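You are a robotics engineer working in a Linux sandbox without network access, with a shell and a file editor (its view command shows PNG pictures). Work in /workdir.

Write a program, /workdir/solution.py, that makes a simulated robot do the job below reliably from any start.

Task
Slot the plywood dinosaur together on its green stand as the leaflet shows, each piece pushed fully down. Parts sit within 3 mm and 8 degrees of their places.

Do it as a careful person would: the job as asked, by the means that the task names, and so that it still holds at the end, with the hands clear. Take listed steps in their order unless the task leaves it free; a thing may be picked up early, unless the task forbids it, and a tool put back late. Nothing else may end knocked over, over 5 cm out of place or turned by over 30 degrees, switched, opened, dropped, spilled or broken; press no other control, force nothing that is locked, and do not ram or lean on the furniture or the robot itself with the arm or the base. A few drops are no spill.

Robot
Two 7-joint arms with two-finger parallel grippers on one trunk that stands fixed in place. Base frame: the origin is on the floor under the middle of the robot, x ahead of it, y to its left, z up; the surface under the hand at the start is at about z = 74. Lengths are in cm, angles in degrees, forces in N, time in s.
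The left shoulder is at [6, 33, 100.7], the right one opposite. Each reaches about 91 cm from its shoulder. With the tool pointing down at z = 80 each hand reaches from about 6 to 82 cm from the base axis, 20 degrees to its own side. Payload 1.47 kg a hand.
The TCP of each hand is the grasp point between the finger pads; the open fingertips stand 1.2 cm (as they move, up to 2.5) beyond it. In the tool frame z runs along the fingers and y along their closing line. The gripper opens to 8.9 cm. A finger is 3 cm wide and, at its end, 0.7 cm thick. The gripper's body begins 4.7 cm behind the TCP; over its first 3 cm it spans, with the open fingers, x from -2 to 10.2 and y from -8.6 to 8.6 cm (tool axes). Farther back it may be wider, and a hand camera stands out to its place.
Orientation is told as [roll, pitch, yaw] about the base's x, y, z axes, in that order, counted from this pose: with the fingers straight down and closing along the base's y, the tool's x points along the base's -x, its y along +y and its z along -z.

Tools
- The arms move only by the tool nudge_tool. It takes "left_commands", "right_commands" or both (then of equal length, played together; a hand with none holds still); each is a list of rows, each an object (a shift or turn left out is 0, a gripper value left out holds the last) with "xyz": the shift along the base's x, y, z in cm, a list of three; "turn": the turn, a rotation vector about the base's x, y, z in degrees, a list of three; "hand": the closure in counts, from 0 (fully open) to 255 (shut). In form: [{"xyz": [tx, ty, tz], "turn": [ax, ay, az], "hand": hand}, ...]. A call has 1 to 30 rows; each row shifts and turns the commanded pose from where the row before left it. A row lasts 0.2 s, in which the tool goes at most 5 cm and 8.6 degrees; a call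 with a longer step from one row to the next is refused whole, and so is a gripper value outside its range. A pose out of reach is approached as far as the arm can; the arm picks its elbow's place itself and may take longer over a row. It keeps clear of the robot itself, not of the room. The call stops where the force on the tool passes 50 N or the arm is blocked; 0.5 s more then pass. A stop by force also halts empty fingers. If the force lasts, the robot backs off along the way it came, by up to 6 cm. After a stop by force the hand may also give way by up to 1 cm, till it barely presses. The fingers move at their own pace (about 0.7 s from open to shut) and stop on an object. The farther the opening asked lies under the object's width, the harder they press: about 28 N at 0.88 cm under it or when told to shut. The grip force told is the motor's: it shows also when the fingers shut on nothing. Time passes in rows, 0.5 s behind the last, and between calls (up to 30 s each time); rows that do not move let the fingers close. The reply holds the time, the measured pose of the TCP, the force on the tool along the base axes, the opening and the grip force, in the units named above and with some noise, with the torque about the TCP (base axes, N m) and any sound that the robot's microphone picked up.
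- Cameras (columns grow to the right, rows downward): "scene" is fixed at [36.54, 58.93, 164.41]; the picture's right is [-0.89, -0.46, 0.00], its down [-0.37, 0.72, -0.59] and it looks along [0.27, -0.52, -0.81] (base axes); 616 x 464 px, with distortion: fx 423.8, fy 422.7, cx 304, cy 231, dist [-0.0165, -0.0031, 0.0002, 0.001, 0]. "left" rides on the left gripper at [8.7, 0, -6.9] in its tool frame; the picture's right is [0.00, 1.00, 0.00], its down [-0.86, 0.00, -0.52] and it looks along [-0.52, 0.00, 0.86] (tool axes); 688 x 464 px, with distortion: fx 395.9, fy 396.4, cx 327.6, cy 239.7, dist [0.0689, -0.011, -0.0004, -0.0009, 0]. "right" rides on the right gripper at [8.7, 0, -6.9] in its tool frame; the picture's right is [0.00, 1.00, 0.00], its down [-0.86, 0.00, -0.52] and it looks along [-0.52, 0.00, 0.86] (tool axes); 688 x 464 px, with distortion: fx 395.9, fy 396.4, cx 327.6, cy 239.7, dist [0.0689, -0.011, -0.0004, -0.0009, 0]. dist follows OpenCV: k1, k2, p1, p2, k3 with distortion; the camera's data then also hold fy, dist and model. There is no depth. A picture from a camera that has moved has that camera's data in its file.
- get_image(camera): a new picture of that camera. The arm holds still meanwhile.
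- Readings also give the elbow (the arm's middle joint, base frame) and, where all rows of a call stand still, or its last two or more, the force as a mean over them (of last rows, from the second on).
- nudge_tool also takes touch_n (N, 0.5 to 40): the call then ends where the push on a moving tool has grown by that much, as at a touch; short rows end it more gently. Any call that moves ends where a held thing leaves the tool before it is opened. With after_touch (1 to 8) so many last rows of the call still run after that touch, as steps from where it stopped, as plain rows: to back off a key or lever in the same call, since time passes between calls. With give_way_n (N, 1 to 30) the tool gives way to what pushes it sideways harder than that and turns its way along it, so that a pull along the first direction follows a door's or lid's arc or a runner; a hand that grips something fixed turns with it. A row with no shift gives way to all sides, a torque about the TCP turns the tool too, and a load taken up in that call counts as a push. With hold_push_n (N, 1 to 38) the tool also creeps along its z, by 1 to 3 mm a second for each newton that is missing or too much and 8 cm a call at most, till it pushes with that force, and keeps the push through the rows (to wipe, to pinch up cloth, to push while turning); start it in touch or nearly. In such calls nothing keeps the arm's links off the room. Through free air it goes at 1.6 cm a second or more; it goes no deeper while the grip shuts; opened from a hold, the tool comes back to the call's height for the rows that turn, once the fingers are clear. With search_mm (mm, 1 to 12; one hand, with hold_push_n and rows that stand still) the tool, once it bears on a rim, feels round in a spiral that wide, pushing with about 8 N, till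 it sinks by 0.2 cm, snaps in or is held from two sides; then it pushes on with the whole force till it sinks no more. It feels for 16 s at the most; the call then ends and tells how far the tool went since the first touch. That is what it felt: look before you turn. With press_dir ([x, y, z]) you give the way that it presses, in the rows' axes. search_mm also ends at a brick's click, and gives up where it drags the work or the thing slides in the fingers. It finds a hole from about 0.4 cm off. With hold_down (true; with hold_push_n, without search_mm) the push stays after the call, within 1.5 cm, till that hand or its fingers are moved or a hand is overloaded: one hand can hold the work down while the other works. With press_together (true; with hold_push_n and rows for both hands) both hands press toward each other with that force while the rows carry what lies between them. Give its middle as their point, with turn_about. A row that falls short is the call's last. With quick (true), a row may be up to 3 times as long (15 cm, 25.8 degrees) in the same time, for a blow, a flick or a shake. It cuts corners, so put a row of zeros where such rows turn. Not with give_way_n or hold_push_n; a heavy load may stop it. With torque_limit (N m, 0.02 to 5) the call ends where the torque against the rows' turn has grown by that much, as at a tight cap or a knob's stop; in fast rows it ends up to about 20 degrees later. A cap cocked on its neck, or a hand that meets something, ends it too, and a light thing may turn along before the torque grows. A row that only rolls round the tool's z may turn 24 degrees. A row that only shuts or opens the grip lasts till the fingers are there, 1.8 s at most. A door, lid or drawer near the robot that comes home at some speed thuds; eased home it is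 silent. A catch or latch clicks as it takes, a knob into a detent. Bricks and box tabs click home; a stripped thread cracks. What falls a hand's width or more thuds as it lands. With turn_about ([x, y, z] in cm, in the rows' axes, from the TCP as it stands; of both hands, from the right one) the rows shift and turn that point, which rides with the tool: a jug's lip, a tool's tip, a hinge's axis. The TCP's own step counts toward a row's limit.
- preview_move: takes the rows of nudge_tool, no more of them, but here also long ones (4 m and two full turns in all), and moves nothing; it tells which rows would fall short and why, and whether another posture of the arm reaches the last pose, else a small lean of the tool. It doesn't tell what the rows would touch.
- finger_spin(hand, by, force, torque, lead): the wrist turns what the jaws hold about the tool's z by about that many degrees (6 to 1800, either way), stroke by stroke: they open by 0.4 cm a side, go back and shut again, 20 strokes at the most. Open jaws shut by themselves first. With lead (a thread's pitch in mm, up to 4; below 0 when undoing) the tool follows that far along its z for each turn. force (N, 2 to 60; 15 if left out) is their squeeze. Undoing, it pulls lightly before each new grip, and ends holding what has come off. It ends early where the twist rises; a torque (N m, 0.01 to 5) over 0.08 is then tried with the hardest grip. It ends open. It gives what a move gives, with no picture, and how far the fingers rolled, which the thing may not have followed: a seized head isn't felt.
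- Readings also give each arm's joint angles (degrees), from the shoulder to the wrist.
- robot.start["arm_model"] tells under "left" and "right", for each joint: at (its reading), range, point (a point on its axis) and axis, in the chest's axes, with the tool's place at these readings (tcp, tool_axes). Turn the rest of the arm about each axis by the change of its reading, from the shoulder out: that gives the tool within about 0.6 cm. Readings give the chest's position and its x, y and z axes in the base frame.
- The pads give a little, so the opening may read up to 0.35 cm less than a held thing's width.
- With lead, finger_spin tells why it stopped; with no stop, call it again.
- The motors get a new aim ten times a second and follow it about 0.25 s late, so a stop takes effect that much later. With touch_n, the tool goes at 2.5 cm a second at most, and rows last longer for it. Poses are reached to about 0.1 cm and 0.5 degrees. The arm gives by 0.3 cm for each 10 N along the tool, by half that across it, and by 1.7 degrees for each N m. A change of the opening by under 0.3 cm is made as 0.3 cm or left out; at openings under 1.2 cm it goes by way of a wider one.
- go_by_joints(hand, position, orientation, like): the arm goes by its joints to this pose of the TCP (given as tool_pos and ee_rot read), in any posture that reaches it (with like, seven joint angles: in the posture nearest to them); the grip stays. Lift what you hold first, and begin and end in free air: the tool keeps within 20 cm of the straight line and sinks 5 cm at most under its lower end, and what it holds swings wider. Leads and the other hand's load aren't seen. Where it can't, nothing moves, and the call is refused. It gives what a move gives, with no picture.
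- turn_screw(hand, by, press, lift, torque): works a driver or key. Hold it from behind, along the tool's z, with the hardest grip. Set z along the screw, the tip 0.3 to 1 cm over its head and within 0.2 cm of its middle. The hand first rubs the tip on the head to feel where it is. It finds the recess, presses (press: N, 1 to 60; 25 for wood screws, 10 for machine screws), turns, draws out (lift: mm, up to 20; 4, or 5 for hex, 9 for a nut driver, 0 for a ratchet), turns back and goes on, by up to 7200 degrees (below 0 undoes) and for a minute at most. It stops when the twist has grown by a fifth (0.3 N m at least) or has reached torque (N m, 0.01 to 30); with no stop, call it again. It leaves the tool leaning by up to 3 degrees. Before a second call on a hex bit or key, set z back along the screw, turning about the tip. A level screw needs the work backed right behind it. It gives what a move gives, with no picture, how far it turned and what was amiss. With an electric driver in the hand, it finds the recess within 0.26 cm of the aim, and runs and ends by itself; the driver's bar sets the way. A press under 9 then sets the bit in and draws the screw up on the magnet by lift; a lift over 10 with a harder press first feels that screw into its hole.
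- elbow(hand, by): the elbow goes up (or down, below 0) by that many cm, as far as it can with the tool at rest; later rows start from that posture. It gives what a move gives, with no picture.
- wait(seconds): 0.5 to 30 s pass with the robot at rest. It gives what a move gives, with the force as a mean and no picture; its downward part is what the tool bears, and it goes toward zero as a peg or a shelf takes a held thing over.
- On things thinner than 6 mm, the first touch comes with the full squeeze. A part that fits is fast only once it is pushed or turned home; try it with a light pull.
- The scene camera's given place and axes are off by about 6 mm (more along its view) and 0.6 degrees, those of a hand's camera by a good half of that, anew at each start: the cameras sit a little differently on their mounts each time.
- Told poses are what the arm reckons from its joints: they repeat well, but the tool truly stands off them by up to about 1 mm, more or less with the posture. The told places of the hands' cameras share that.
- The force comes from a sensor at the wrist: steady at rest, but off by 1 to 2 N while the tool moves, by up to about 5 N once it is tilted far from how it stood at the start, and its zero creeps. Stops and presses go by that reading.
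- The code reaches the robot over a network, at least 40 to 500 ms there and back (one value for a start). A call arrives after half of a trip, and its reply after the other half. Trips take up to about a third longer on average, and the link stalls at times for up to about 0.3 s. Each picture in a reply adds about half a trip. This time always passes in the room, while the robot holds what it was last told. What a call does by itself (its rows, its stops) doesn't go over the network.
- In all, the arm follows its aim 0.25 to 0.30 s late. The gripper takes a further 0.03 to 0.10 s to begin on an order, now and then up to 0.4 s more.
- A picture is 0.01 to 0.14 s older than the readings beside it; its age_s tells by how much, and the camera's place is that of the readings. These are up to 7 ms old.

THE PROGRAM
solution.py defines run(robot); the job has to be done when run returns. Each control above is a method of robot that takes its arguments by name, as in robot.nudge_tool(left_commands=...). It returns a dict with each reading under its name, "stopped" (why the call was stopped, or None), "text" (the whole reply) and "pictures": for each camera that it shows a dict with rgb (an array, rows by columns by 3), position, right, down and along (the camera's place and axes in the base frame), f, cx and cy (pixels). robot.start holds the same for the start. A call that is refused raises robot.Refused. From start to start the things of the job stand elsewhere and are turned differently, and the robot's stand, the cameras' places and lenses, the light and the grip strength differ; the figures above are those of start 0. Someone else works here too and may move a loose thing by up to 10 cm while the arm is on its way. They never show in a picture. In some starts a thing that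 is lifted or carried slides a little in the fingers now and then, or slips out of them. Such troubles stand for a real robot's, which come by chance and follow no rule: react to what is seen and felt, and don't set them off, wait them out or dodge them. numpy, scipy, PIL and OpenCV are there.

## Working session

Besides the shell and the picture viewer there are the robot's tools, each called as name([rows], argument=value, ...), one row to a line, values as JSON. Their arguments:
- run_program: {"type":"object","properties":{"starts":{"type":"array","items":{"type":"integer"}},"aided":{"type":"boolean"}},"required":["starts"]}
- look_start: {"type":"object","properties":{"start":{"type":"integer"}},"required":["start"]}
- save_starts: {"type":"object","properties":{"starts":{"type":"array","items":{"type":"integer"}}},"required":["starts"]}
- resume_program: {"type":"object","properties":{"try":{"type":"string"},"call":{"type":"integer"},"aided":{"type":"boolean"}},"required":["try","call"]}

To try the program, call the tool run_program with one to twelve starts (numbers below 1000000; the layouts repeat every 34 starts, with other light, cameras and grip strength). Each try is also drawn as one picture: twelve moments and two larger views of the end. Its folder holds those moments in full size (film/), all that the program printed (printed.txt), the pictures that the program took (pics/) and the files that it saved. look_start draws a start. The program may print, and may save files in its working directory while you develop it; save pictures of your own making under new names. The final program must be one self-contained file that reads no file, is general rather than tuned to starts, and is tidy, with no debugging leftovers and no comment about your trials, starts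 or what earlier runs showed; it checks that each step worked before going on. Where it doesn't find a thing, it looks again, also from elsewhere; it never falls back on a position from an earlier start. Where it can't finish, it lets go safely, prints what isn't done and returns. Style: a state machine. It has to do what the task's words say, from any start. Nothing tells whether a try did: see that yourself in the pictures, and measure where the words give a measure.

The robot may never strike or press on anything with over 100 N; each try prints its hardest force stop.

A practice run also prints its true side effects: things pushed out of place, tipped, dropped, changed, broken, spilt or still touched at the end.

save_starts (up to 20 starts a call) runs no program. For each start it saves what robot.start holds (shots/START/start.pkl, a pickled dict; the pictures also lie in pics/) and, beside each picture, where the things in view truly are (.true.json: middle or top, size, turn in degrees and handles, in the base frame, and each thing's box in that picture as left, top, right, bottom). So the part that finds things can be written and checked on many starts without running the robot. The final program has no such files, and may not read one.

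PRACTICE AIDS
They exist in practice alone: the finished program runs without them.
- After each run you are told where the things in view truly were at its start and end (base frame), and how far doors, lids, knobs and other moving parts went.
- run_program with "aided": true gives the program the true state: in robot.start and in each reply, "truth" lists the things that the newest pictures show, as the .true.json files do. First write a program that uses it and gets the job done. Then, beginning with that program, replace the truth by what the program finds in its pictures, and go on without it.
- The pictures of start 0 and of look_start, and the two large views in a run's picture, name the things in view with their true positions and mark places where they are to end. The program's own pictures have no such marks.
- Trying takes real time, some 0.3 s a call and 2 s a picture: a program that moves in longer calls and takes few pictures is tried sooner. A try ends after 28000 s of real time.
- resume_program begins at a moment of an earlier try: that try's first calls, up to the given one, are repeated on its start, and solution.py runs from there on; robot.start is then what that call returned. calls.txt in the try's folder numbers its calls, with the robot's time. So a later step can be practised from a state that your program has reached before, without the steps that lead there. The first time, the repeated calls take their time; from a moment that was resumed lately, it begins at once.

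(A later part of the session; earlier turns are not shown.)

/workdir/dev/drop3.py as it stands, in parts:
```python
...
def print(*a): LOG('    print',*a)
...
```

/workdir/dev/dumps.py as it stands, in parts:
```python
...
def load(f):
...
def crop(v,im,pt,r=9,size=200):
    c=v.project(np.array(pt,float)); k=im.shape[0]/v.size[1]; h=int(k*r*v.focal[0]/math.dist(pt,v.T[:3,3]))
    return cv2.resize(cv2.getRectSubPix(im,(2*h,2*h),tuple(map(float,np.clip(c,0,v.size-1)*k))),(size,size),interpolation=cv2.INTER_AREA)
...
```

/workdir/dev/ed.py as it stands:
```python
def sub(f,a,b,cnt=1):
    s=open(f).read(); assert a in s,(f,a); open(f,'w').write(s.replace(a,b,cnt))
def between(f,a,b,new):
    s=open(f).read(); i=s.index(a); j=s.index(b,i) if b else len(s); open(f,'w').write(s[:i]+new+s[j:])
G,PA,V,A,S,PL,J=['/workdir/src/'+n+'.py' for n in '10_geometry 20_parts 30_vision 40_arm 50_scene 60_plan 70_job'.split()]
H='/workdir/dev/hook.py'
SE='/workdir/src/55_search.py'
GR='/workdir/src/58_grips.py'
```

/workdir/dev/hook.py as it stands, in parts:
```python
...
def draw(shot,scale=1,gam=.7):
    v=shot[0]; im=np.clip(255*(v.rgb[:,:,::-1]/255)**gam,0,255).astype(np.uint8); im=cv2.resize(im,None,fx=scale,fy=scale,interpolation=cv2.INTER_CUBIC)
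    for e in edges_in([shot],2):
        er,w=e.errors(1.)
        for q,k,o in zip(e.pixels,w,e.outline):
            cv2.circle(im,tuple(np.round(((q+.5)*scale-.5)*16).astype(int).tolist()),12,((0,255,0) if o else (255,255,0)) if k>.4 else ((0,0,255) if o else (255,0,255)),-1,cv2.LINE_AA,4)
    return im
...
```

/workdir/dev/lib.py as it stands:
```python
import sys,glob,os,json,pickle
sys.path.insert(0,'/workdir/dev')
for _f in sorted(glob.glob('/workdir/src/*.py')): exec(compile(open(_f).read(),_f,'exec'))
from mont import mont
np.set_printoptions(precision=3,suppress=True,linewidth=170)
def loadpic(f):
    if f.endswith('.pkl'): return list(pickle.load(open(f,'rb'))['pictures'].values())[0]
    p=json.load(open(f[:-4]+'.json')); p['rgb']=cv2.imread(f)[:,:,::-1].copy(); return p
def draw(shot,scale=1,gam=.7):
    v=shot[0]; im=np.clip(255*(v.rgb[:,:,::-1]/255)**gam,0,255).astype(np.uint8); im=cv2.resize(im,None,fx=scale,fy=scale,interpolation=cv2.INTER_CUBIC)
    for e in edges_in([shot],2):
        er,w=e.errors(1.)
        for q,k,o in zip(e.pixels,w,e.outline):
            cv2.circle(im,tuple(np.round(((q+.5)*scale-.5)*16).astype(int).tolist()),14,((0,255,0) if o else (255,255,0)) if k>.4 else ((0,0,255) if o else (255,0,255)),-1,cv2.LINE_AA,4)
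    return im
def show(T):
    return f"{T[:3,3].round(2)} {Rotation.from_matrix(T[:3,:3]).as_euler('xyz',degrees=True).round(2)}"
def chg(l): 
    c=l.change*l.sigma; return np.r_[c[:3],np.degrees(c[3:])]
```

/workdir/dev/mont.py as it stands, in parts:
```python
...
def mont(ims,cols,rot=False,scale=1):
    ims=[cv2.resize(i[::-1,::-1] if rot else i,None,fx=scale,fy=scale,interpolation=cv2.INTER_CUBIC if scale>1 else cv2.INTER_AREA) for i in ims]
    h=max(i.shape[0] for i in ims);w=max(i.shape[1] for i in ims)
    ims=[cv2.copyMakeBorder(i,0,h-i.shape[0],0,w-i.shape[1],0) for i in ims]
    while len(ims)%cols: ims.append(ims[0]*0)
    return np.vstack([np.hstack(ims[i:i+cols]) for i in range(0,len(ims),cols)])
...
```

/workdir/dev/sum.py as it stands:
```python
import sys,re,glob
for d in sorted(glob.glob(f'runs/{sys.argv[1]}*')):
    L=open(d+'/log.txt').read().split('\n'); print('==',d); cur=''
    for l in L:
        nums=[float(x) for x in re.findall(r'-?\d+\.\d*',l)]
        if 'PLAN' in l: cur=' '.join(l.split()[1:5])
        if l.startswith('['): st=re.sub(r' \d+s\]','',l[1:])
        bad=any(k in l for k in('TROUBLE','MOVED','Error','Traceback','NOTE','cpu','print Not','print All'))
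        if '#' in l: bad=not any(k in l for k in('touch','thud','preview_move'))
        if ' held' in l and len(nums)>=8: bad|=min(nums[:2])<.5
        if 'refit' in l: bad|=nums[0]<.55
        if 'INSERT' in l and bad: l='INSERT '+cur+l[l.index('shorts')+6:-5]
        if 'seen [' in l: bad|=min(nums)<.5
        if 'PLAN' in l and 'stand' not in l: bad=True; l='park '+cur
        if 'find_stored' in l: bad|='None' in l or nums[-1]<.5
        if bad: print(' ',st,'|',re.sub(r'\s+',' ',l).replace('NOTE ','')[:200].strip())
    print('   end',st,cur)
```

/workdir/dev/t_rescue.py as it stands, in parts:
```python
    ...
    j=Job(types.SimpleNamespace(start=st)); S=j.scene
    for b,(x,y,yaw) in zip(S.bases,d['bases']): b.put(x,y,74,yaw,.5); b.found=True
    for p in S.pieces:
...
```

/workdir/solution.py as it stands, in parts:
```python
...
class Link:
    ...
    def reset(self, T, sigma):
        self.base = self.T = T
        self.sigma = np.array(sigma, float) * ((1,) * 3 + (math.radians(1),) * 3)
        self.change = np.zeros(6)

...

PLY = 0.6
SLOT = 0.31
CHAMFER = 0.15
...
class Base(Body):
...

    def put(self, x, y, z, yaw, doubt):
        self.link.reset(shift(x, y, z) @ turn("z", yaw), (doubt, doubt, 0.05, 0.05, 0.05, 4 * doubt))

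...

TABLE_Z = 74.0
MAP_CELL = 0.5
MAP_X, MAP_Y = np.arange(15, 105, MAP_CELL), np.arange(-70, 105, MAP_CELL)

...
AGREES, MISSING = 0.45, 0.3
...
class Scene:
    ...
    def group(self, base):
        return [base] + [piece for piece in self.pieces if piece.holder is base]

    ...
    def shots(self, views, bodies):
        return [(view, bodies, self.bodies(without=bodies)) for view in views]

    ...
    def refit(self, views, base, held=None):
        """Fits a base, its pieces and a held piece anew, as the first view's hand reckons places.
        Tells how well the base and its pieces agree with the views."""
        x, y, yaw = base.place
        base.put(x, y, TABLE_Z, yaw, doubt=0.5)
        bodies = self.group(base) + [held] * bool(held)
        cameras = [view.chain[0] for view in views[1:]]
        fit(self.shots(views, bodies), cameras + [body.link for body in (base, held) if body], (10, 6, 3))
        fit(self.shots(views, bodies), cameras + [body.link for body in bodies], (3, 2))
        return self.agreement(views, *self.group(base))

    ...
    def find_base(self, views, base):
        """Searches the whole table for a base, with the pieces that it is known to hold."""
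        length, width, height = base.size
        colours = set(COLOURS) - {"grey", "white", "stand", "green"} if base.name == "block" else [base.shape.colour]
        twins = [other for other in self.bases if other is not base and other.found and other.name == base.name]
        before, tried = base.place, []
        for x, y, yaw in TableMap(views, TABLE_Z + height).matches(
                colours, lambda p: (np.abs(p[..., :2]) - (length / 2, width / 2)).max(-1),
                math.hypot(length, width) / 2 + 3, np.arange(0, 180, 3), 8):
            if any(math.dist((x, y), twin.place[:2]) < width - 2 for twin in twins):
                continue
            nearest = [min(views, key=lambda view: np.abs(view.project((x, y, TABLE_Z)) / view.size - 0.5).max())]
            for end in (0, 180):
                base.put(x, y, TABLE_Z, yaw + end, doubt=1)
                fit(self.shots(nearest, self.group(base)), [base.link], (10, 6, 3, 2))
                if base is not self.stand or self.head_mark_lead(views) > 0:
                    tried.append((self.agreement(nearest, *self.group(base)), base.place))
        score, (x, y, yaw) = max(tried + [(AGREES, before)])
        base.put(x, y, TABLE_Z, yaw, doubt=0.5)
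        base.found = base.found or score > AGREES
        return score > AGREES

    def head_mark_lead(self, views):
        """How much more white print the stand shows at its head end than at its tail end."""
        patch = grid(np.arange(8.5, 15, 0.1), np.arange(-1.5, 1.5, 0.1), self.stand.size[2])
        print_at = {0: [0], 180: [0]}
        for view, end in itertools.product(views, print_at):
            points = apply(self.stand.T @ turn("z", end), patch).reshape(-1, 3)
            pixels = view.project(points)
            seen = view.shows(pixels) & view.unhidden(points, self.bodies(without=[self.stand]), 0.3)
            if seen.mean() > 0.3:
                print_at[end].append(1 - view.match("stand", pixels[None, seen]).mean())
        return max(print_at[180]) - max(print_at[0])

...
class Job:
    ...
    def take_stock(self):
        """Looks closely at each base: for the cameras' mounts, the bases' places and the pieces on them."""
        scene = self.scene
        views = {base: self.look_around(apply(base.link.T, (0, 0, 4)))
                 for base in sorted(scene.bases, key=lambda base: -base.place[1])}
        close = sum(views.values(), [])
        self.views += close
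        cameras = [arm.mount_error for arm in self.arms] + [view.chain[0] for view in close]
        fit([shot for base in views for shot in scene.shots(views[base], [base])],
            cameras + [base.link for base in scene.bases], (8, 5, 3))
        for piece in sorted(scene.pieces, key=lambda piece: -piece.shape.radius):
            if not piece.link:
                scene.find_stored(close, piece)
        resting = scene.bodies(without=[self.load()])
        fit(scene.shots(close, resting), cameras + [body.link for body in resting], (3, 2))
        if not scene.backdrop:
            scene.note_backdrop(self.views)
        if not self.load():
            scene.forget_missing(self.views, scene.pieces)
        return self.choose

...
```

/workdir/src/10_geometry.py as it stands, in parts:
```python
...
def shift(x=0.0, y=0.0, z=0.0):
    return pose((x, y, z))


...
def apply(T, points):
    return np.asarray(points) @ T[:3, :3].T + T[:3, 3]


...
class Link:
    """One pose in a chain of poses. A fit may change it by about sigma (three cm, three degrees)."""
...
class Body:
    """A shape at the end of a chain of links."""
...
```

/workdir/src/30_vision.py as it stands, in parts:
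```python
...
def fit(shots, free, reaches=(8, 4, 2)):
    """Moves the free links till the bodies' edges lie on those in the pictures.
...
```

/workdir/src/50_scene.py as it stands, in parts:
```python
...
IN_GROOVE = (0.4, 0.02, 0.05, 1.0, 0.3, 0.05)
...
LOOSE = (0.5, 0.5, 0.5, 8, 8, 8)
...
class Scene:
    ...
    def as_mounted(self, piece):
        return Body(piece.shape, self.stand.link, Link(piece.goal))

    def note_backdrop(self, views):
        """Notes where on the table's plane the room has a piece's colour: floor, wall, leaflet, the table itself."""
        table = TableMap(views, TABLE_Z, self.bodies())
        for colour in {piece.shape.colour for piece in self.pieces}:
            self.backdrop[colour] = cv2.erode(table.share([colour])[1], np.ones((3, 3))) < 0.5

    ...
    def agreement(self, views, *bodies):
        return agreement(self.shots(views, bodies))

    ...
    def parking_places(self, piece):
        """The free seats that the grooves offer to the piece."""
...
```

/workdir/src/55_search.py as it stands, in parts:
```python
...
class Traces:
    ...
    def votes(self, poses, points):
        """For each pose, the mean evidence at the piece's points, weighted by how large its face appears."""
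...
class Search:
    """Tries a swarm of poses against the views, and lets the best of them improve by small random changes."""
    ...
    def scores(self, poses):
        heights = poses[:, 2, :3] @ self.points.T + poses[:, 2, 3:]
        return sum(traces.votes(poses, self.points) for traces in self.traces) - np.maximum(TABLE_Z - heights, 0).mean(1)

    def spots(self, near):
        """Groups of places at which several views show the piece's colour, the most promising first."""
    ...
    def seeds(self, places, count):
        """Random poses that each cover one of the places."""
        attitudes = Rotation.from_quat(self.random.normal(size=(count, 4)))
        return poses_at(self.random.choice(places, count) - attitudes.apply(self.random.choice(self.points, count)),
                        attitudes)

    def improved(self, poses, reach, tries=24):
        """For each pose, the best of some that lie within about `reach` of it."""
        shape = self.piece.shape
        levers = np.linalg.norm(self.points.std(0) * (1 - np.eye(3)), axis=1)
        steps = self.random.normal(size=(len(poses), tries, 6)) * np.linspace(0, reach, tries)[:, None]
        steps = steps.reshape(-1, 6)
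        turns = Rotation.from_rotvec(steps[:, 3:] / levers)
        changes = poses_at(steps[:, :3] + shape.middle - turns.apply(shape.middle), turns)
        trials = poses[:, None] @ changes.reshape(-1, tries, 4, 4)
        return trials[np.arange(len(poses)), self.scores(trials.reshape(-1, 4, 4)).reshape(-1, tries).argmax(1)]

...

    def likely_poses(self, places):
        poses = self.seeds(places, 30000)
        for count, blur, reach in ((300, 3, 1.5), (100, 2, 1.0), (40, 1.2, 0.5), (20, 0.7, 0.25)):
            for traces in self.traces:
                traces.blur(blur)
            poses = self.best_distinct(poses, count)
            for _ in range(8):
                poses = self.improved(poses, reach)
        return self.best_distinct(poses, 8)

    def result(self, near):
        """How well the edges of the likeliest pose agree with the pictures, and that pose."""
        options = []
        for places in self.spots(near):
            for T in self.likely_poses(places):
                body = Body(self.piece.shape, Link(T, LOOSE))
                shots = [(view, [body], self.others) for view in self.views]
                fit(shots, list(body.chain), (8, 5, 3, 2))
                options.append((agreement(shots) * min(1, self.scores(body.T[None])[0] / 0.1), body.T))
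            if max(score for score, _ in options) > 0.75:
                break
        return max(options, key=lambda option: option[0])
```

View /workdir/view/a.png

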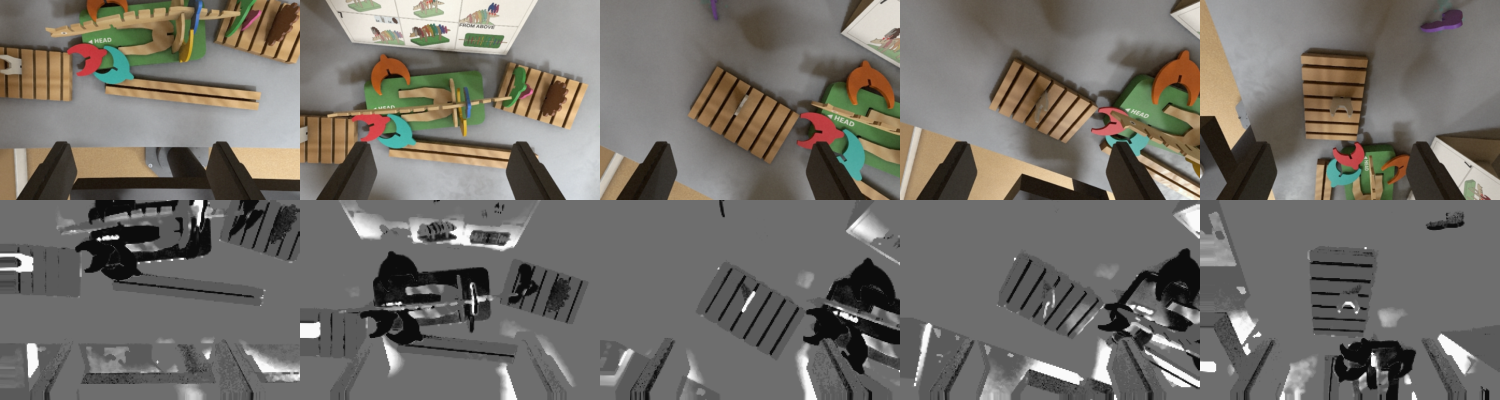

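```bash
cd /workdir && export OMP_NUM_THREADS=1 OPENBLAS_NUM_THREADS=1 && python3 - <<'E'
exec(open('dev/ed.py').read())
sub(SE,'''    def improved(self, poses''','''    def swarms(self, near):
        """Poses to begin with: first all along the grooves, then at each of the spots."""
        yield np.array([base.link.T @ seat @ shift(aside) for base, seat in self.scene.parking_places(self.piece)
                        for aside in np.arange(-5, 5, 0.25)] + [self.scene.as_mounted(self.piece).T])
        for places in self.spots(near):
            yield self.seeds(places, 30000)

    def improved(self, poses''')
sub(SE,'''    def likely_poses(self, places):
        poses = self.seeds(places, 30000)
''','''    def likely_poses(self, poses):
''')
sub(SE,'''        for places in self.spots(near):
            for T in self.likely_poses(places):''','''        for swarm in self.swarms(near):
            for T in self.likely_poses(swarm):''')
E
(python3 dev/t_search.py 017_start8 017_start5 > /tmp/a.txt & python3 dev/t_search.py 017_start7 017_start9 > /tmp/b.txt; wait); cat /tmp/a.txt /tmp/b.txt
```

```text
3.119013786315918
8_05 red rib 7 agree 0.94 score 1.88 rank 0 err 0.07 tilt 1/1 t 2.0+0.8 
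8_06 teal rib 7 agree 0.90 score 3.74 rank 0 err 0.06 tilt 85/85 t 2.2+4.1 
8_07 green rib 8 agree 0.89 score 2.13 rank 0 err 0.11 tilt 0/0 t 2.4+1.0 
8_08 yellow rib 7 agree 0.88 score 1.62 rank 0 err 0.10 tilt 138/138 t 1.9+4.2 
8_10 purple rib 5 agree 0.92 score 1.33 rank 0 err 0.08 tilt 0/0 t 1.3+3.1 
8_12 horns 7 agree 0.40 score 0.39 rank 0 err 23.60 tilt 84/1 t 1.9+18.6 <<<
8_13 frill 8 agree 0.92 score 3.00 rank 0 err 0.04 tilt 106/106 t 2.2+1.0 
2.354971170425415
5_01 front legs 8 agree 0.97 score 1.91 rank 0 err 0.03 tilt 71/71 t 2.2+0.9 
5_02 hind legs 7 agree 0.97 score 1.45 rank 0 err 0.07 tilt 44/45 t 1.9+0.6 
5_03 backbone 7 agree 0.76 score 0.95 rank 0 err 2.39 tilt 7/4 t 1.9+5.5 <<<
5_04 orange rib 6 agree 0.97 score 2.06 rank 0 err 0.05 tilt 8/8 t 2.1+1.6 
5_05 red rib 7 agree 0.96 score 4.20 rank 0 err 0.09 tilt 90/90 t 2.5+1.5 
5_08 yellow rib 8 agree 0.99 score 4.60 rank 0 err 0.07 tilt 90/90 t 2.5+5.1 
5_10 purple rib 4 agree 0.92 score 1.58 rank 0 err 0.07 tilt 28/27 t 1.5+1.2 
5_11 blue rib 7 agree 0.92 score 1.72 rank 0 err 0.05 tilt 120/121 t 2.8+6.5 
5_13 frill 8 agree 0.94 score 4.67 rank 0 err 0.15 tilt 90/90 t 3.4+7.9 
2.6493136882781982
7_01 front legs 3 agree 0.47 score 0.08 rank 0 err 180.02 tilt 137/0 t 0.9+9.4 <<<
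7_02 hind legs 8 agree 0.98 score 3.47 rank 0 err 0.07 tilt 99/100 t 2.1+0.8 
7_03 backbone 8 agree 0.94 score 1.49 rank 0 err 0.10 tilt 89/90 t 2.1+1.9 
7_04 orange rib 8 agree 0.98 score 3.86 rank 0 err 0.06 tilt 101/101 t 2.2+4.5 
7_05 red rib 6 agree 0.99 score 3.66 rank 0 err 0.07 tilt 90/90 t 1.7+3.6 
7_06 teal rib 7 agree 0.98 score 4.41 rank 0 err 0.05 tilt 89/89 t 2.0+1.4 
7_07 green rib 7 agree 0.98 score 4.28 rank 0 err 0.07 tilt 100/100 t 2.0+1.0 
7_08 yellow rib 7 agree 0.93 score 1.98 rank 0 err 0.14 tilt 0/0 t 1.9+1.2 
7_09 pink rib 8 agree 0.92 score 1.76 rank 0 err 0.12 tilt 1/0 t 2.3+1.2 
7_10 purple rib 7 agree 0.97 score 4.80 rank 0 err 0.01 tilt 90/90 t 2.0+3.4 
7_11 blue rib 6 agree 0.95 score 3.44 rank 0 err 0.19 tilt 100/100 t 1.6+1.0 
7_12 horns 7 agree 0.96 score 1.87 rank 0 err 0.05 tilt 1/1 t 1.9+1.4 
7_13 frill 8 agree 0.92 score 3.66 rank 0 err 0.07 tilt 109/109 t 2.2+4.7 
2.8106508255004883
9_05 red rib 6 agree 0.93 score 1.45 rank 0 err 0.06 tilt 1/0 t 1.9+2.0 
9_06 teal rib 7 agree 0.90 score 2.00 rank 0 err 0.02 tilt 2/2 t 2.7+1.6 
9_07 green rib 8 agree 0.98 score 3.56 rank 0 err 0.08 tilt 89/89 t 3.4+2.5 
9_08 yellow rib 8 agree 0.97 score 4.69 rank 0 err 0.10 tilt 89/89 t 3.3+2.0 
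9_09 pink rib 8 agree 0.94 score 3.45 rank 0 err 0.02 tilt 44/45 t 3.2+1.9 
9_13 frill 7 agree 0.95 score 4.14 rank 0 err 0.08 tilt 91/90 t 2.7+5.4 
```

```bash
cd /workdir && export OMP_NUM_THREADS=1 OPENBLAS_NUM_THREADS=1 && sed -i 's/for score, _ in options) > 0.75/for score, _ in options) > 0.86/' src/55_search.py && cat > dev/t3.py <<'E'
from dumps import *
dirn='runs/017_start8'
d,S0,V0,_=load(dirn+'/drop_00.pkl'); S0.note_backdrop(V0); del V0
d,S,V,p=load(dirn+'/drop_12.pkl'); S.backdrop=S0.backdrop; t=d['true']; print(t)
se=Search(S,V,p)
sw=next(se.swarms(d['at'])); c=np.array([apply(T,p.shape.middle) for T in sw]); i=np.linalg.norm(c-t['centre'],axis=1).argmin()
print(c[i],se.scores(sw)[i],se.scores(sw).max(),[tr.votes(sw[i:i+1],se.points) for tr in se.traces])
for T in se.likely_poses(sw):
    body=Body(p.shape,Link(T,LOOSE)); shots=[(v,[body],se.others) for v in V]; a0=agreement(shots); fit(shots,list(body.chain),(8,5,3,2)); print(show(T),se.scores(T[None]),a0,agreement(shots))
body=Body(p.shape,Link(sw[i],IN_GROOVE)); shots=[(v,[body],se.others) for v in V]; a0=agreement(shots); fit(shots,list(body.chain),(3,2)); print(a0,agreement(shots),[agreement([s]) for s in shots])
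cv2.imwrite('view/a.png',mont([crop(v,draw((v,[body],se.others),2),t['centre'],7,240) for v in V],4))
E
python3 dev/t3.py
```

```text
{'name': 'horns piece', 'centre': [52.3, 56.7, 78.8], 'size': [0.6, 4.6, 8.1], 'yaw': -94.0, 'tilt': 1, 'foot_top_z': [74.7, 82.9]}
[52.372 56.726 78.85 ] 1.2690297365188599 1.2690297365188599 [array([0.233], dtype=float32), array([0.092], dtype=float32), array([0.157], dtype=float32), array([0.531], dtype=float32), array([0.243], dtype=float32), array([0.033], dtype=float32), array([-0.02], dtype=float32)]
[52.12 56.27 76.05] [84.49  1.59 -5.98] [1.425] 0.49056603773584906 0.8947368421052632
[52.42 56.74 82.74] [-94.47   4.03  -1.88] [1.263] 0.400990099009901 0.550314465408805
[49.71 56.92 78.47] [ 56.16  64.47 -46.4 ] [1.074] 0.2309027777777778 0.3118466898954704
[41.26 34.66 78.75] [-159.52   -3.47  127.22] [1.06] 0.032663316582914576 0.05
[54.61 56.51 77.21] [ 75.91 -58.36  14.74] [1.055] 0.2771317829457364 0.287109375
[45.46 37.84 75.31] [144.85  -5.35 -47.62] [1.055] 0.03299492385786802 0.04336734693877551
[42.1  34.48 78.03] [-156.63   -8.16  144.9 ] [1.05] 0.016203703703703703 0.09026128266033254
[45.81 38.89 76.13] [ 28.04  -3.98 138.93] [1.047] 0.04456824512534819 0.0881542699724518
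0.8524590163934426 0.8980263157894737 [np.float64(0.8936170212765957), np.float64(0.6153846153846154), np.float64(0.8333333333333334), np.float64(0.9230769230769231), np.float64(0.8387096774193549), np.float64(0.7638888888888888), np.float64(0.734375)]
```

View /workdir/view/a.png

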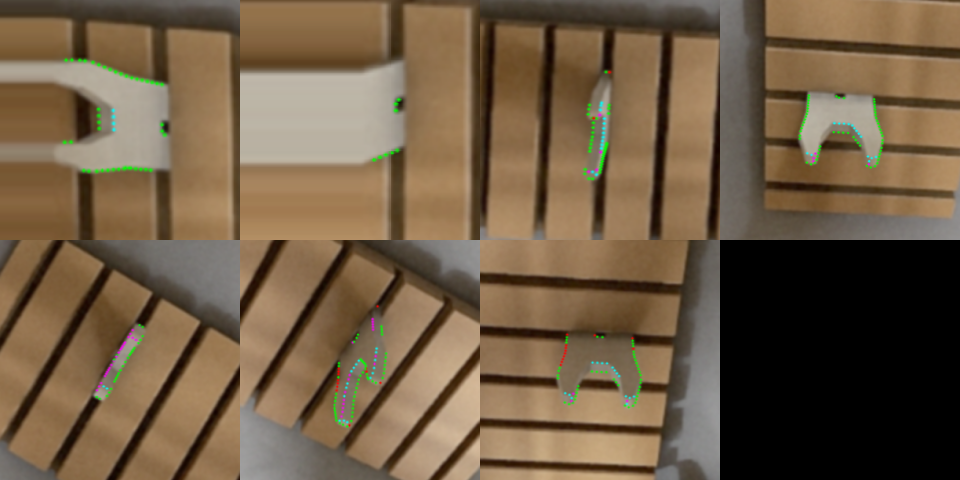

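```bash
cd /workdir && cat src/*.py dev/hook.py > solution.py && python3 -c "import ast;ast.parse(open('solution.py').read())"; df -h /workdir | tail -1; du -sh runs
```

```text
/dev/vda        252G  2.9G   79G   4% /
1.3G	runs
```

run_program(starts=[1,13], aided=true)

```text
start 1: the program ran to its end; ended at 762 s after 433 calls; force stops 0; side effects: none; picture: runs/018_start1/film.png
truly, at the start (base frame, cm): dinosaur stand middle [64.2, 30.4, 75.3], turned -100.0 degrees; dinosaur backbone middle [45.6, 43.0, 78.8], turned -83.0 degrees; front legs piece middle [66.5, 61.9, 82.1], turned -74.0 degrees; hind legs piece middle [67.1, -1.6, 82.2], turned -100.0 degrees; dinosaur rib middle [68.4, 55.2, 79.6], turned -74.0 degrees; dinosaur rib middle [65.5, 65.3, 80.3], turned -74.0 degrees; dinosaur rib middle [65.8, -8.5, 80.7], turned -100.0 degrees; dinosaur rib middle [68.3, 5.3, 80.5], turned -100.0 degrees; dinosaur rib middle [67.4, 58.6, 80.0], turned -74.0 degrees; dinosaur rib middle [65.2, -11.9, 79.1], turned -100.0 degrees; dinosaur rib middle [63.6, 72.0, 78.6], turned -74.0 degrees; dinosaur rib middle [67.7, 1.8, 78.1], turned -100.0 degrees; neck frill middle [66.4, -5.0, 79.0], turned -100.0 degrees; horns piece middle [64.5, 68.6, 78.8], turned -74.0 degrees; grooved batten middle [45.6, 42.8, 75.1], turned -83.0 degrees; slotted parts block middle [66.8, -3.3, 75.1], turned -100.0 degrees
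truly, at the end (base frame, cm): dinosaur stand middle [64.2, 30.4, 75.3], turned -100.0 degrees; dinosaur backbone middle [64.3, 30.5, 87.2], turned -100.0 degrees; front legs piece middle [65.4, 36.9, 82.1], turned -100.0 degrees; hind legs piece middle [63.0, 23.1, 82.2], turned -100.0 degrees; dinosaur rib middle [65.9, 39.6, 86.9], turned -100.0 degrees; dinosaur rib middle [64.9, 34.1, 87.7], turned -100.0 degrees; dinosaur rib middle [64.4, 31.3, 87.8], turned -100.0 degrees; dinosaur rib middle [63.9, 28.6, 87.8], turned -100.0 degrees; dinosaur rib middle [63.5, 25.8, 88.1], turned -100.0 degrees; dinosaur rib middle [62.5, 20.3, 87.1], turned -100.0 degrees; dinosaur rib middle [62.0, 17.6, 86.1], turned -100.0 degrees; dinosaur rib middle [61.5, 14.8, 85.2], turned -100.0 degrees; neck frill middle [66.4, 42.4, 88.6], turned -100.0 degrees; horns piece middle [66.9, 45.1, 88.0], turned -100.0 degrees; slotted parts block middle [66.0, 63.6, 75.1], turned -74.0 degrees; grooved batten middle [45.6, 42.8, 75.1], turned -83.0 degrees
All pieces are mounted.

start 13: the program ran to its end; ended at 917 s after 461 calls; force stops 0; side effects: none; picture: runs/018_start13/film.png
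truly, at the start (base frame, cm): dinosaur stand middle [55.2, 31.4, 75.3], turned -94.0 degrees; dinosaur backbone middle [39.4, 25.1, 78.8], turned -95.0 degrees; front legs piece middle [56.2, 62.8, 82.1], turned -88.0 degrees; hind legs piece middle [61.6, 0.1, 82.2], turned -80.0 degrees; dinosaur rib middle [56.5, 55.8, 79.6], turned -88.0 degrees; dinosaur rib middle [56.1, 66.3, 80.3], turned -88.0 degrees; dinosaur rib middle [62.8, -6.8, 80.7], turned -80.0 degrees; dinosaur rib middle [60.4, 7.0, 80.5], turned -80.0 degrees; dinosaur rib middle [56.4, 59.3, 80.0], turned -88.0 degrees; dinosaur rib middle [63.4, -10.3, 79.1], turned -80.0 degrees; dinosaur rib middle [55.8, 73.3, 78.6], turned -88.0 degrees; dinosaur rib middle [61.0, 3.5, 78.1], turned -80.0 degrees; neck frill middle [62.1, -3.4, 79.0], turned -80.0 degrees; horns piece middle [55.9, 69.8, 78.8], turned -88.0 degrees; grooved batten middle [39.4, 25.0, 75.1], turned -95.0 degrees; dinosaur leaflet middle [84.1, 21.7, 87.3], turned -95.0 degrees
truly, at the end (base frame, cm): dinosaur stand middle [55.2, 31.4, 75.3], turned -94.0 degrees; dinosaur backbone middle [55.2, 31.6, 87.2], turned -94.0 degrees; front legs piece middle [55.7, 38.0, 82.1], turned -94.0 degrees; hind legs piece middle [54.6, 24.0, 82.2], turned -94.0 degrees; dinosaur rib middle [55.9, 40.8, 86.9], turned -94.0 degrees; dinosaur rib middle [55.5, 35.2, 87.7], turned -94.0 degrees; dinosaur rib middle [55.2, 32.4, 87.8], turned -95.0 degrees; dinosaur rib middle [55.0, 29.6, 87.8], turned -94.0 degrees; dinosaur rib middle [54.8, 26.8, 88.1], turned -94.0 degrees; dinosaur rib middle [54.4, 21.2, 87.1], turned -94.0 degrees; dinosaur rib middle [54.2, 18.4, 86.1], turned -94.0 degrees; dinosaur rib middle [54.0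, 15.6, 85.2], turned -94.0 degrees; neck frill middle [56.1, 43.6, 88.6], turned -94.0 degrees; horns piece middle [56.3, 46.4, 88.0], turned -94.0 degrees; slotted parts block middle [56.2, 64.5, 75.1], turned -88.0 degrees
All pieces are mounted.
```

```bash
cd /workdir && python3 dev/sum.py 018; grep "seen" runs/018_start1/log.txt | tr '\n' ' '
```

```text
== runs/018_start1
  15 take_stock | cpu 19.9
  100 choose | park red rib left block
   end 433 report frill left stand cost
== runs/018_start13
  15 take_stock | find_stored front legs None
  15 take_stock | find_stored orange rib None
  15 take_stock | find_stored teal rib None
  15 take_stock | find_stored purple rib None
  15 take_stock | find_stored horns None
  15 take_stock | cpu 19.0
  42 search | found front legs block [56. 63. 82.] tilt 0 err 0.0
  49 search | found orange rib block [56. 66. 80.] tilt 0 err 0.1
  55 search | found teal rib block [56. 59. 80.] tilt 0 err 0.1
  55 search | cpu 58.3
  61 search | found purple rib block [56. 73. 79.] tilt 0 err 0.0
  61 search | cpu 56.7
  67 search | found horns block [56. 70. 79.] tilt 1 err 0.1
  67 search | cpu 23.9
  124 choose | park red rib left block
   end 461 report frill left stand cost
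    seen [0.94 0.93 0.91 0.93 0.91 0.79 0.91 0.96 0.94 0.83 0.82 0.81 0.88]     seen [0.96]     seen [0.95]     seen [0.89]     seen [0.97]     seen [0.97]     seen [0.92]     seen [0.95]     seen [0.96]     seen [0.94]     seen [0.92]     seen [0.88]     seen [0.93]     seen [0.89]     seen [0.95]     seen [0.76 0.67 0.85 0.86 0.71 0.8  0.81 0.97 0.93 0.83 0.79 0.9  0.81] 
```

```bash
cd /workdir && head -60 runs/018_start13/log.txt | cut -c1-260; ls runs/018_start13/pics | head -40
```

```text
[0 0s] get_ready
[4 9s] survey
    find_base stand True [ 55.53  31.23 -94.43]
    find_base batten True [39.64 24.72 84.09]
    find_base block True [ 62.14  -1.88 -80.41]
    find_base block True [ 58.04  64.45 -88.81]
[15 23s] take_stock
    find_stored backbone ('batten', ([39.33, 24.57, 74.82]), (0.89))
    find_stored hind legs ('block', ([61.49,  0.03, 74.87]), (0.85))
    find_stored front legs None
    find_stored yellow rib ('block', ([62.72, -6.88, 74.87]), (0.92))
    find_stored green rib ('block', ([60.31,  6.89, 74.87]), (0.94))
    find_stored orange rib None
    find_stored teal rib None
    find_stored frill ('block', ([62.1 , -3.35, 74.83]), (0.83))
    find_stored red rib ('block', ([56.65, 55.78, 74.75]), (0.89))
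    find_stored blue rib ('block', ([ 63.32, -10.31,  74.83]), (0.83))
    find_stored purple rib None
    find_stored horns None
    find_stored pink rib ('block', ([60.91,  3.47, 74.8 ]), (0.8))
    seen [0.92 0.89 0.94 0.91 0.91 0.79 0.8  0.83]
    mounts [([-0.06,  0.34,  0.12,  0.03, -0.08, -0.24]), ([-0.02,  0.26,  0.14, -0.14,  0.11,  0.23])] [([ 55.17,  31.35, -94.13]), ([39.34, 24.94, 84.49]), ([ 61.9 ,  -1.74, -80.07]), ([ 57.43,  64.6 , -87.62])]
    cpu 19.0
[42 76s] choose
[42 76s] search
    search 18 0.89 [56.25 62.8  82.16] [56.2, 62.8, 82.1]
    search 3 0.92 [56.3  62.81 82.17] [56.2, 62.8, 82.1]
    NOTE found front legs block [56. 63. 82.] tilt 0 err 0.0
[49 117s] choose
[49 117s] search
    search 18 0.91 [56.08 66.32 80.29] [56.1, 66.3, 80.3]
    search 3 0.94 [56.13 66.32 80.25] [56.1, 66.3, 80.3]
    NOTE found orange rib block [56. 66. 80.] tilt 0 err 0.1
[55 138s] choose
[55 138s] search
    search 18 0.69 [56.4  59.3  79.98] [56.4, 59.3, 80.0]
    search 3 0.89 [56.44 59.24 80.04] [56.4, 59.3, 80.0]
    NOTE found teal rib block [56. 59. 80.] tilt 0 err 0.1
    cpu 58.3
[61 176s] choose
[61 176s] search
    search 18 0.82 [55.82 73.32 78.62] [55.8, 73.3, 78.6]
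    search 3 0.88 [55.88 73.22 78.56] [55.8, 73.3, 78.6]
    NOTE found purple rib block [56. 73. 79.] tilt 0 err 0.0
    cpu 56.7
[67 218s] choose
[67 218s] search
    search 18 0.96 [55.9  69.8  78.82] [55.9, 69.8, 78.8]
    search 3 0.86 [55.93 69.79 78.8 ] [55.9, 69.8, 78.8]
    NOTE found horns block [56. 70. 79.] tilt 1 err 0.1
    cpu 23.9
[73 236s] choose
  PLAN front legs left stand cost 0.1 w0.6 at [ 0.1 11.7] dir [ 0.2 -1.   0. ]
[73 236s] pick
    refit ['077_left'] block 0.69 [ 0.01 -0.07  0.04  0.01  0.   -0.03]
    grasp left 0.6 0.6 [-0.4  0.3  0.4] lean 10
[82 268s] carry
    refit ['086_left'] stand 0.87 [-0.02  0.02  0.07 -0.01 -0.01  0.02]
[86 273s] align
    refit ['091_left', '092_right'] stand 0.9 [ 0.04  0.    0.06 -0.01 -0.01  0.03] ('cam', ([ 0.02,  0.01, -0.01, -0.01,  0.  , -0.01]))
000_left.json
000_left.png
000_right.json
000_right.png
000_scene.json
000_scene.png
008_right.json
008_right.png
010_right.json
010_right.png
014_left.json
014_left.png
016_left.json
016_left.png
019_left.json
019_left.png
022_left.json
022_left.png
024_left.json
024_left.png
027_left.json
027_left.png
029_left.json
029_left.png
032_left.json
032_left.png
034_left.json
034_left.png
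037_left.json
037_left.png
039_left.json
039_left.png
042_left.json
042_left.png
044_left.json
044_left.png
048_right.json
048_right.png
051_right.json
051_right.png
```

```bash
cd /workdir && python3 dev/mont.py view/a.png 3 0 0.7 runs/018_start13/pics/{016,019,022,024,027}_left.png runs/018_start13/ov_077_left.jpg 2>&1 | tail -2 || true; cat dev/mont.py
```

```text
import sys,pickle,cv2,numpy as np
def load(f):
    if f.endswith('.pkl'):
        d=pickle.load(open(f,'rb')); p=list(d['pictures'].values())[0]; return p['rgb'][:,:,::-1].copy()
    return cv2.imread(f)
def mont(ims,cols,rot=False,scale=1):
    ims=[cv2.resize(i[::-1,::-1] if rot else i,None,fx=scale,fy=scale,interpolation=cv2.INTER_CUBIC if scale>1 else cv2.INTER_AREA) for i in ims]
    h=max(i.shape[0] for i in ims);w=max(i.shape[1] for i in ims)
    ims=[cv2.copyMakeBorder(i,0,h-i.shape[0],0,w-i.shape[1],0) for i in ims]
    while len(ims)%cols: ims.append(ims[0]*0)
    return np.vstack([np.hstack(ims[i:i+cols]) for i in range(0,len(ims),cols)])
if __name__=='__main__':
    out,cols,rot,scale=sys.argv[1],int(sys.argv[2]),int(sys.argv[3]),float(sys.argv[4])
    cv2.imwrite(out,mont([load(f) for f in sys.argv[5:]],cols,rot,scale))
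```

View /workdir/view/a.png

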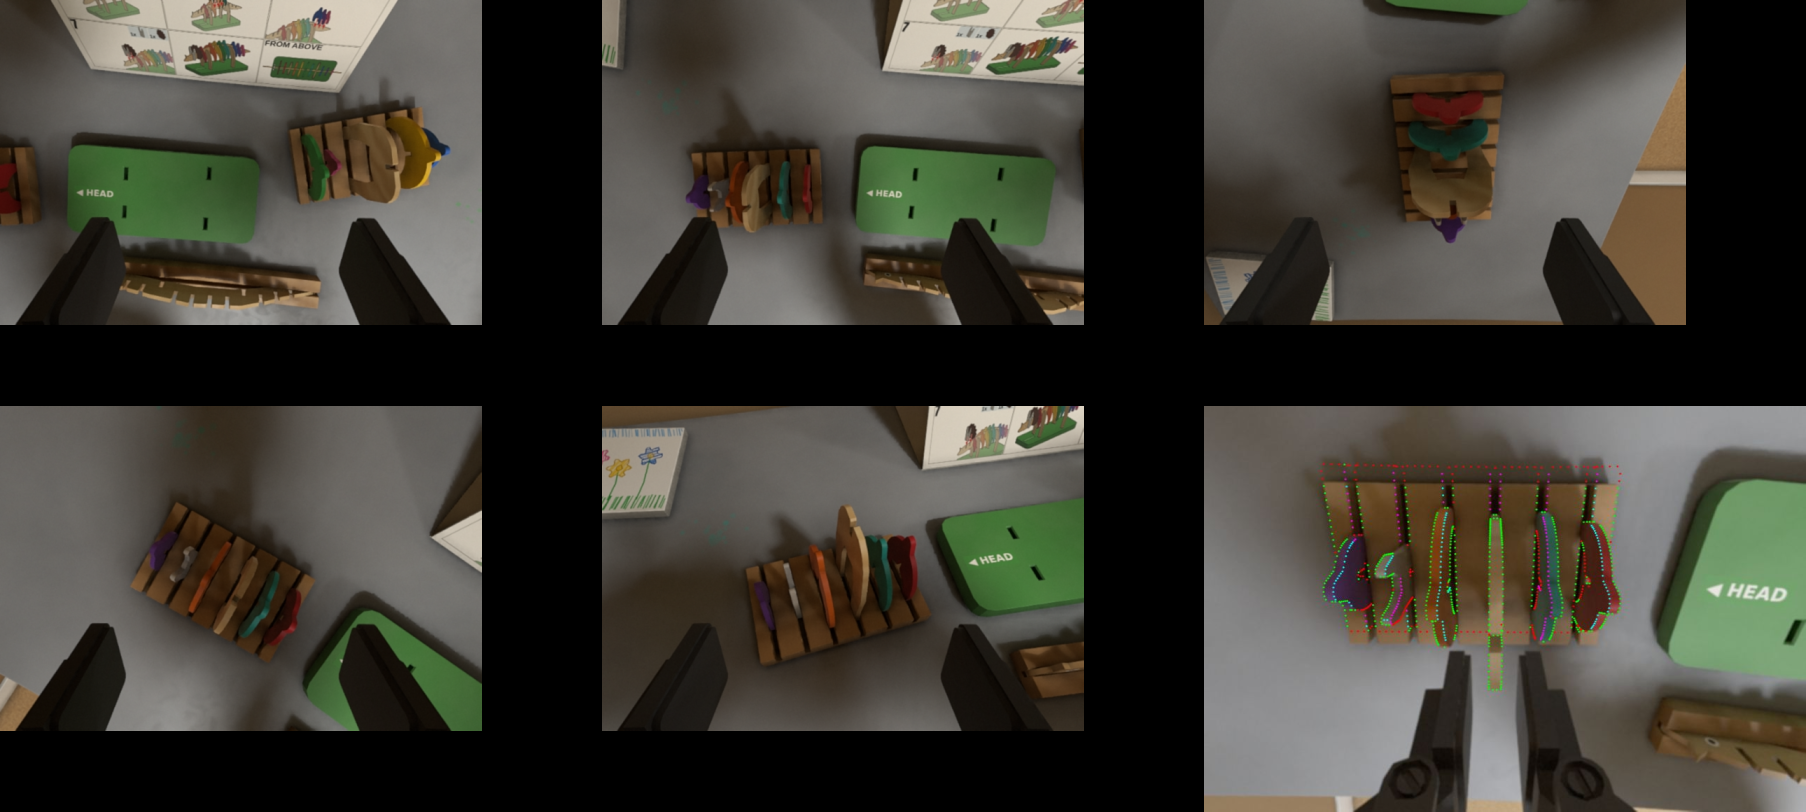

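```bash
cd /workdir && python3 - <<'E'
exec(open('dev/ed.py').read())
sub(S,'''    def head_mark_lead(self''','''    def pin_down(self, views, base):
        """Fits a base from several places around the supposed one, as a shadow or a groove can pass for its edge."""
        supposed, (_, _, yaw), options = base.link.T, base.place, []
        for offset in ((0, 0), (0, 1.3), (0, -1.3), (1.3, 0), (-1.3, 0), (3.5, 0), (-3.5, 0)):
            base.put(*apply(supposed, (*offset, 0))[:2], yaw, doubt=1)
            fit(self.shots(views, self.group(base)), [base.link], (8, 4, 2))
            options.append((self.agreement(views, *self.group(base)), base.place))
        base.put(*max(options)[1], doubt=0.5)

    def head_mark_lead(self''')
sub(PA,'''    def put(self, x, y, z, yaw, doubt):
        self.link.reset(shift(x, y, z) @''','''    def put(self, x, y, yaw, doubt):
        self.link.reset(shift(x, y, TABLE_Z) @''')
sub(PA,'PLY = 0.6\n','TABLE_Z = 74.0\nPLY = 0.6\n')
sub(S,'TABLE_Z = 74.0\n','')
sub(S,'''        x, y, yaw = base.place
        base.put(x, y, TABLE_Z, yaw, doubt=0.5)
''','''        base.put(*base.place, doubt=0.5)
''')
sub(S,'base.put(x, y, TABLE_Z, yaw + end, doubt=1)','base.put(x, y, yaw + end, doubt=1)')
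sub(S,'''        score, (x, y, yaw) = max(tried + [(AGREES, before)])
        base.put(x, y, TABLE_Z, yaw, doubt=0.5)
''','''        score, place = max(tried + [(AGREES, before)])
        base.put(*place, doubt=0.5)
''')
sub(J,'''        fit([shot for base in views for shot in scene.shots(views[base], [base])],
            cameras + [base.link for base in scene.bases], (8, 5, 3))
''','''        shots = [shot for base in views for shot in scene.shots(views[base], [base])]
        fit(shots, cameras + [base.link for base in scene.bases], (8, 5, 3))
        for base in scene.bases:
            scene.pin_down(views[base], base)
        fit(shots, cameras + [base.link for base in scene.bases], (5, 3))
''')
import re
for f in 'dev/dumps.py dev/t_rescue.py dev/t_plan.py'.split():
    s=open(f).read(); s=s.replace('put(x,y,74,yaw','put(x,y,yaw'); open(f,'w').write(s)
E
grep -n "\.put(" dev/t_plan.py; cat src/*.py dev/hook.py dev/drop3.py > solution.py
```

```text
10:    st=tr['dinosaur stand']; S.stand.put(*st['centre'][:2],74,st['yaw'],.5)
11:    b=tr['backbone']; S.bases[1].put(*b['centre'][:2],74,b['yaw'],.5); P['backbone'].attach(S.bases[1],S.bases[1].grooves[0]@shift(.7),IN_GROOVE)
14:        c=apply(shift(*t['centre'])@turn('z',t['yaw']),(-GROOVES[i],0,0)); base.put(*c[:2],74,t['yaw'],.5)
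```

run_program(starts=[13,14], aided=true)

```text
start 13: the program crashed; ended at 0 s after 0 calls; force stops 0; side effects: none; picture: runs/019_start13/film.png
truly, at the start (base frame, cm): dinosaur stand middle [55.2, 31.4, 75.3], turned -94.0 degrees; dinosaur backbone middle [39.4, 25.1, 78.8], turned -95.0 degrees; front legs piece middle [56.2, 62.8, 82.1], turned -88.0 degrees; hind legs piece middle [61.6, 0.1, 82.2], turned -80.0 degrees; dinosaur rib middle [56.5, 55.8, 79.6], turned -88.0 degrees; dinosaur rib middle [56.1, 66.3, 80.3], turned -88.0 degrees; dinosaur rib middle [62.8, -6.8, 80.7], turned -80.0 degrees; dinosaur rib middle [60.4, 7.0, 80.5], turned -80.0 degrees; dinosaur rib middle [56.4, 59.3, 80.0], turned -88.0 degrees; dinosaur rib middle [63.4, -10.3, 79.1], turned -80.0 degrees; dinosaur rib middle [55.8, 73.3, 78.6], turned -88.0 degrees; dinosaur rib middle [61.0, 3.5, 78.1], turned -80.0 degrees; neck frill middle [62.1, -3.4, 79.0], turned -80.0 degrees; horns piece middle [55.9, 69.8, 78.8], turned -88.0 degrees; grooved batten middle [39.4, 25.0, 75.1], turned -95.0 degrees; dinosaur leaflet middle [84.1, 21.7, 87.3], turned -95.0 degrees
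truly, at the end (base frame, cm): dinosaur stand middle [55.2, 31.4, 75.3], turned -94.0 degrees; dinosaur backbone middle [39.4, 25.1, 78.8], turned -95.0 degrees; front legs piece middle [56.2, 62.8, 82.1], turned -88.0 degrees; hind legs piece middle [61.6, 0.1, 82.2], turned -80.0 degrees; dinosaur rib middle [56.5, 55.8, 79.6], turned -88.0 degrees; dinosaur rib middle [56.1, 66.3, 80.3], turned -88.0 degrees; dinosaur rib middle [62.8, -6.8, 80.7], turned -80.0 degrees; dinosaur rib middle [60.4, 7.0, 80.5], turned -80.0 degrees; dinosaur rib middle [56.4, 59.3, 80.0], turned -88.0 degrees; dinosaur rib middle [63.4, -10.3, 79.1], turned -80.0 degrees; dinosaur rib middle [55.8, 73.3, 78.6], turned -88.0 degrees; dinosaur rib middle [61.0, 3.5, 78.1], turned -80.0 degrees; neck frill middle [62.1, -3.4, 79.0], turned -80.0 degrees; horns piece middle [55.9, 69.8, 78.8], turned -88.0 degrees; grooved batten middle [39.4, 25.0, 75.1], turned -95.0 degrees; dinosaur leaflet middle [84.1, 21.7, 87.3], turned -95.0 degrees
Traceback (most recent call last):
  File "solution.py", line 1936, in run
    try: JOB.run()
         ~~~~~~~^^
  File "solution.py", line 1924, in _run
    t0=time.process_time(); STATE=state.__name__; LOG(f'[{SPY.n} {SPY.t:.0f}s]',STATE)
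                                                  ~~~^^^^^^^^^^^^^^^^^^^^^^^^^^^^^^^^^
  File "solution.py", line 1835, in LOG
    def LOG(*a): print(re.sub(r'np.float64|array','',' '.join(map(str,a))),file=_log,flush=True)
                 ~~~~~^^^^^^^^^^^^^^^^^^^^^^^^^^^^^^^^^^^^^^^^^^^^^^^^^^^^^^^^^^^^^^^^^^^^^^^^^^
TypeError: print() got an unexpected keyword argument 'file'

During handling of the above exception, another exception occurred:

Traceback (most recent call last):
  File "solution.py", line 1937, in run
    except Exception: LOG(traceback.format_exc()[-1500:]); print('CRASH')
                      ~~~^^^^^^^^^^^^^^^^^^^^^^^^^^^^^^^^
  File "solution.py", line 1835, in LOG
    def LOG(*a): print(re.sub(r'np.float64|array','',' '.join(map(str,a))),file=_log,flush=True)
                 ~~~~~^^^^^^^^^^^^^^^^^^^^^^^^^^^^^^^^^^^^^^^^^^^^^^^^^^^^^^^^^^^^^^^^^^^^^^^^^^
TypeError: print() got an unexpected keyword argument 'file'

start 14: the program crashed; ended at 0 s after 0 calls; force stops 0; side effects: none; picture: runs/019_start14/film.png
truly, at the start (base frame, cm): dinosaur stand middle [68.5, 15.6, 75.3], turned -89.0 degrees; dinosaur backbone middle [50.4, 14.1, 78.8], turned -73.0 degrees; front legs piece middle [70.8, 47.7, 82.1], turned -88.0 degrees; hind legs piece middle [74.6, -17.7, 82.2], turned -81.0 degrees; dinosaur rib middle [71.1, 40.7, 79.6], turned -88.0 degrees; dinosaur rib middle [70.7, 51.2, 80.3], turned -88.0 degrees; dinosaur rib middle [75.7, -24.6, 80.7], turned -81.0 degrees; dinosaur rib middle [73.5, -10.8, 80.5], turned -81.0 degrees; dinosaur rib middle [70.9, 44.2, 80.0], turned -88.0 degrees; dinosaur rib middle [76.2, -28.1, 79.1], turned -81.0 degrees; dinosaur rib middle [70.4, 58.2, 78.6], turned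 -88.0 degrees; dinosaur rib middle [74.1, -14.3, 78.1], turned -81.0 degrees; neck frill middle [75.1, -21.2, 79.0], turned -81.0 degrees; horns piece middle [70.5, 54.7, 78.8], turned -88.0 degrees; grooved batten middle [50.4, 13.9, 75.1], turned -73.0 degrees
truly, at the end (base frame, cm): dinosaur stand middle [68.5, 15.6, 75.3], turned -89.0 degrees; dinosaur backbone middle [50.4, 14.1, 78.8], turned -73.0 degrees; front legs piece middle [70.8, 47.7, 82.1], turned -88.0 degrees; hind legs piece middle [74.6, -17.7, 82.2], turned -81.0 degrees; dinosaur rib middle [71.1, 40.7, 79.6], turned -88.0 degrees; dinosaur rib middle [70.7, 51.2, 80.3], turned -88.0 degrees; dinosaur rib middle [75.7, -24.6, 80.7], turned -81.0 degrees; dinosaur rib middle [73.5, -10.8, 80.5], turned -81.0 degrees; dinosaur rib middle [70.9, 44.2, 80.0], turned -88.0 degrees; dinosaur rib middle [76.2, -28.1, 79.1], turned -81.0 degrees; dinosaur rib middle [70.4, 58.2, 78.6], turned -88.0 degrees; dinosaur rib middle [74.1, -14.3, 78.1], turned -81.0 degrees; neck frill middle [75.1, -21.2, 79.0], turned -81.0 degrees; horns piece middle [70.5, 54.7, 78.8], turned -88.0 degrees; grooved batten middle [50.4, 13.9, 75.1], turned -73.0 degrees
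Traceback (most recent call last):
  File "solution.py", line 1936, in run
    try: JOB.run()
         ~~~~~~~^^
  File "solution.py", line 1924, in _run
    t0=time.process_time(); STATE=state.__name__; LOG(f'[{SPY.n} {SPY.t:.0f}s]',STATE)
                                                  ~~~^^^^^^^^^^^^^^^^^^^^^^^^^^^^^^^^^
  File "solution.py", line 1835, in LOG
    def LOG(*a): print(re.sub(r'np.float64|array','',' '.join(map(str,a))),file=_log,flush=True)
                 ~~~~~^^^^^^^^^^^^^^^^^^^^^^^^^^^^^^^^^^^^^^^^^^^^^^^^^^^^^^^^^^^^^^^^^^^^^^^^^^
TypeError: print() got an unexpected keyword argument 'file'

During handling of the above exception, another exception occurred:

Traceback (most recent call last):
  File "solution.py", line 1937, in run
    except Exception: LOG(traceback.format_exc()[-1500:]); print('CRASH')
                      ~~~^^^^^^^^^^^^^^^^^^^^^^^^^^^^^^^^
  File "solution.py", line 1835, in LOG
    def LOG(*a): print(re.sub(r'np.float64|array','',' '.join(map(str,a))),file=_log,flush=True)
                 ~~~~~^^^^^^^^^^^^^^^^^^^^^^^^^^^^^^^^^^^^^^^^^^^^^^^^^^^^^^^^^^^^^^^^^^^^^^^^^^
TypeError: print() got an unexpected keyword argument 'file'
```

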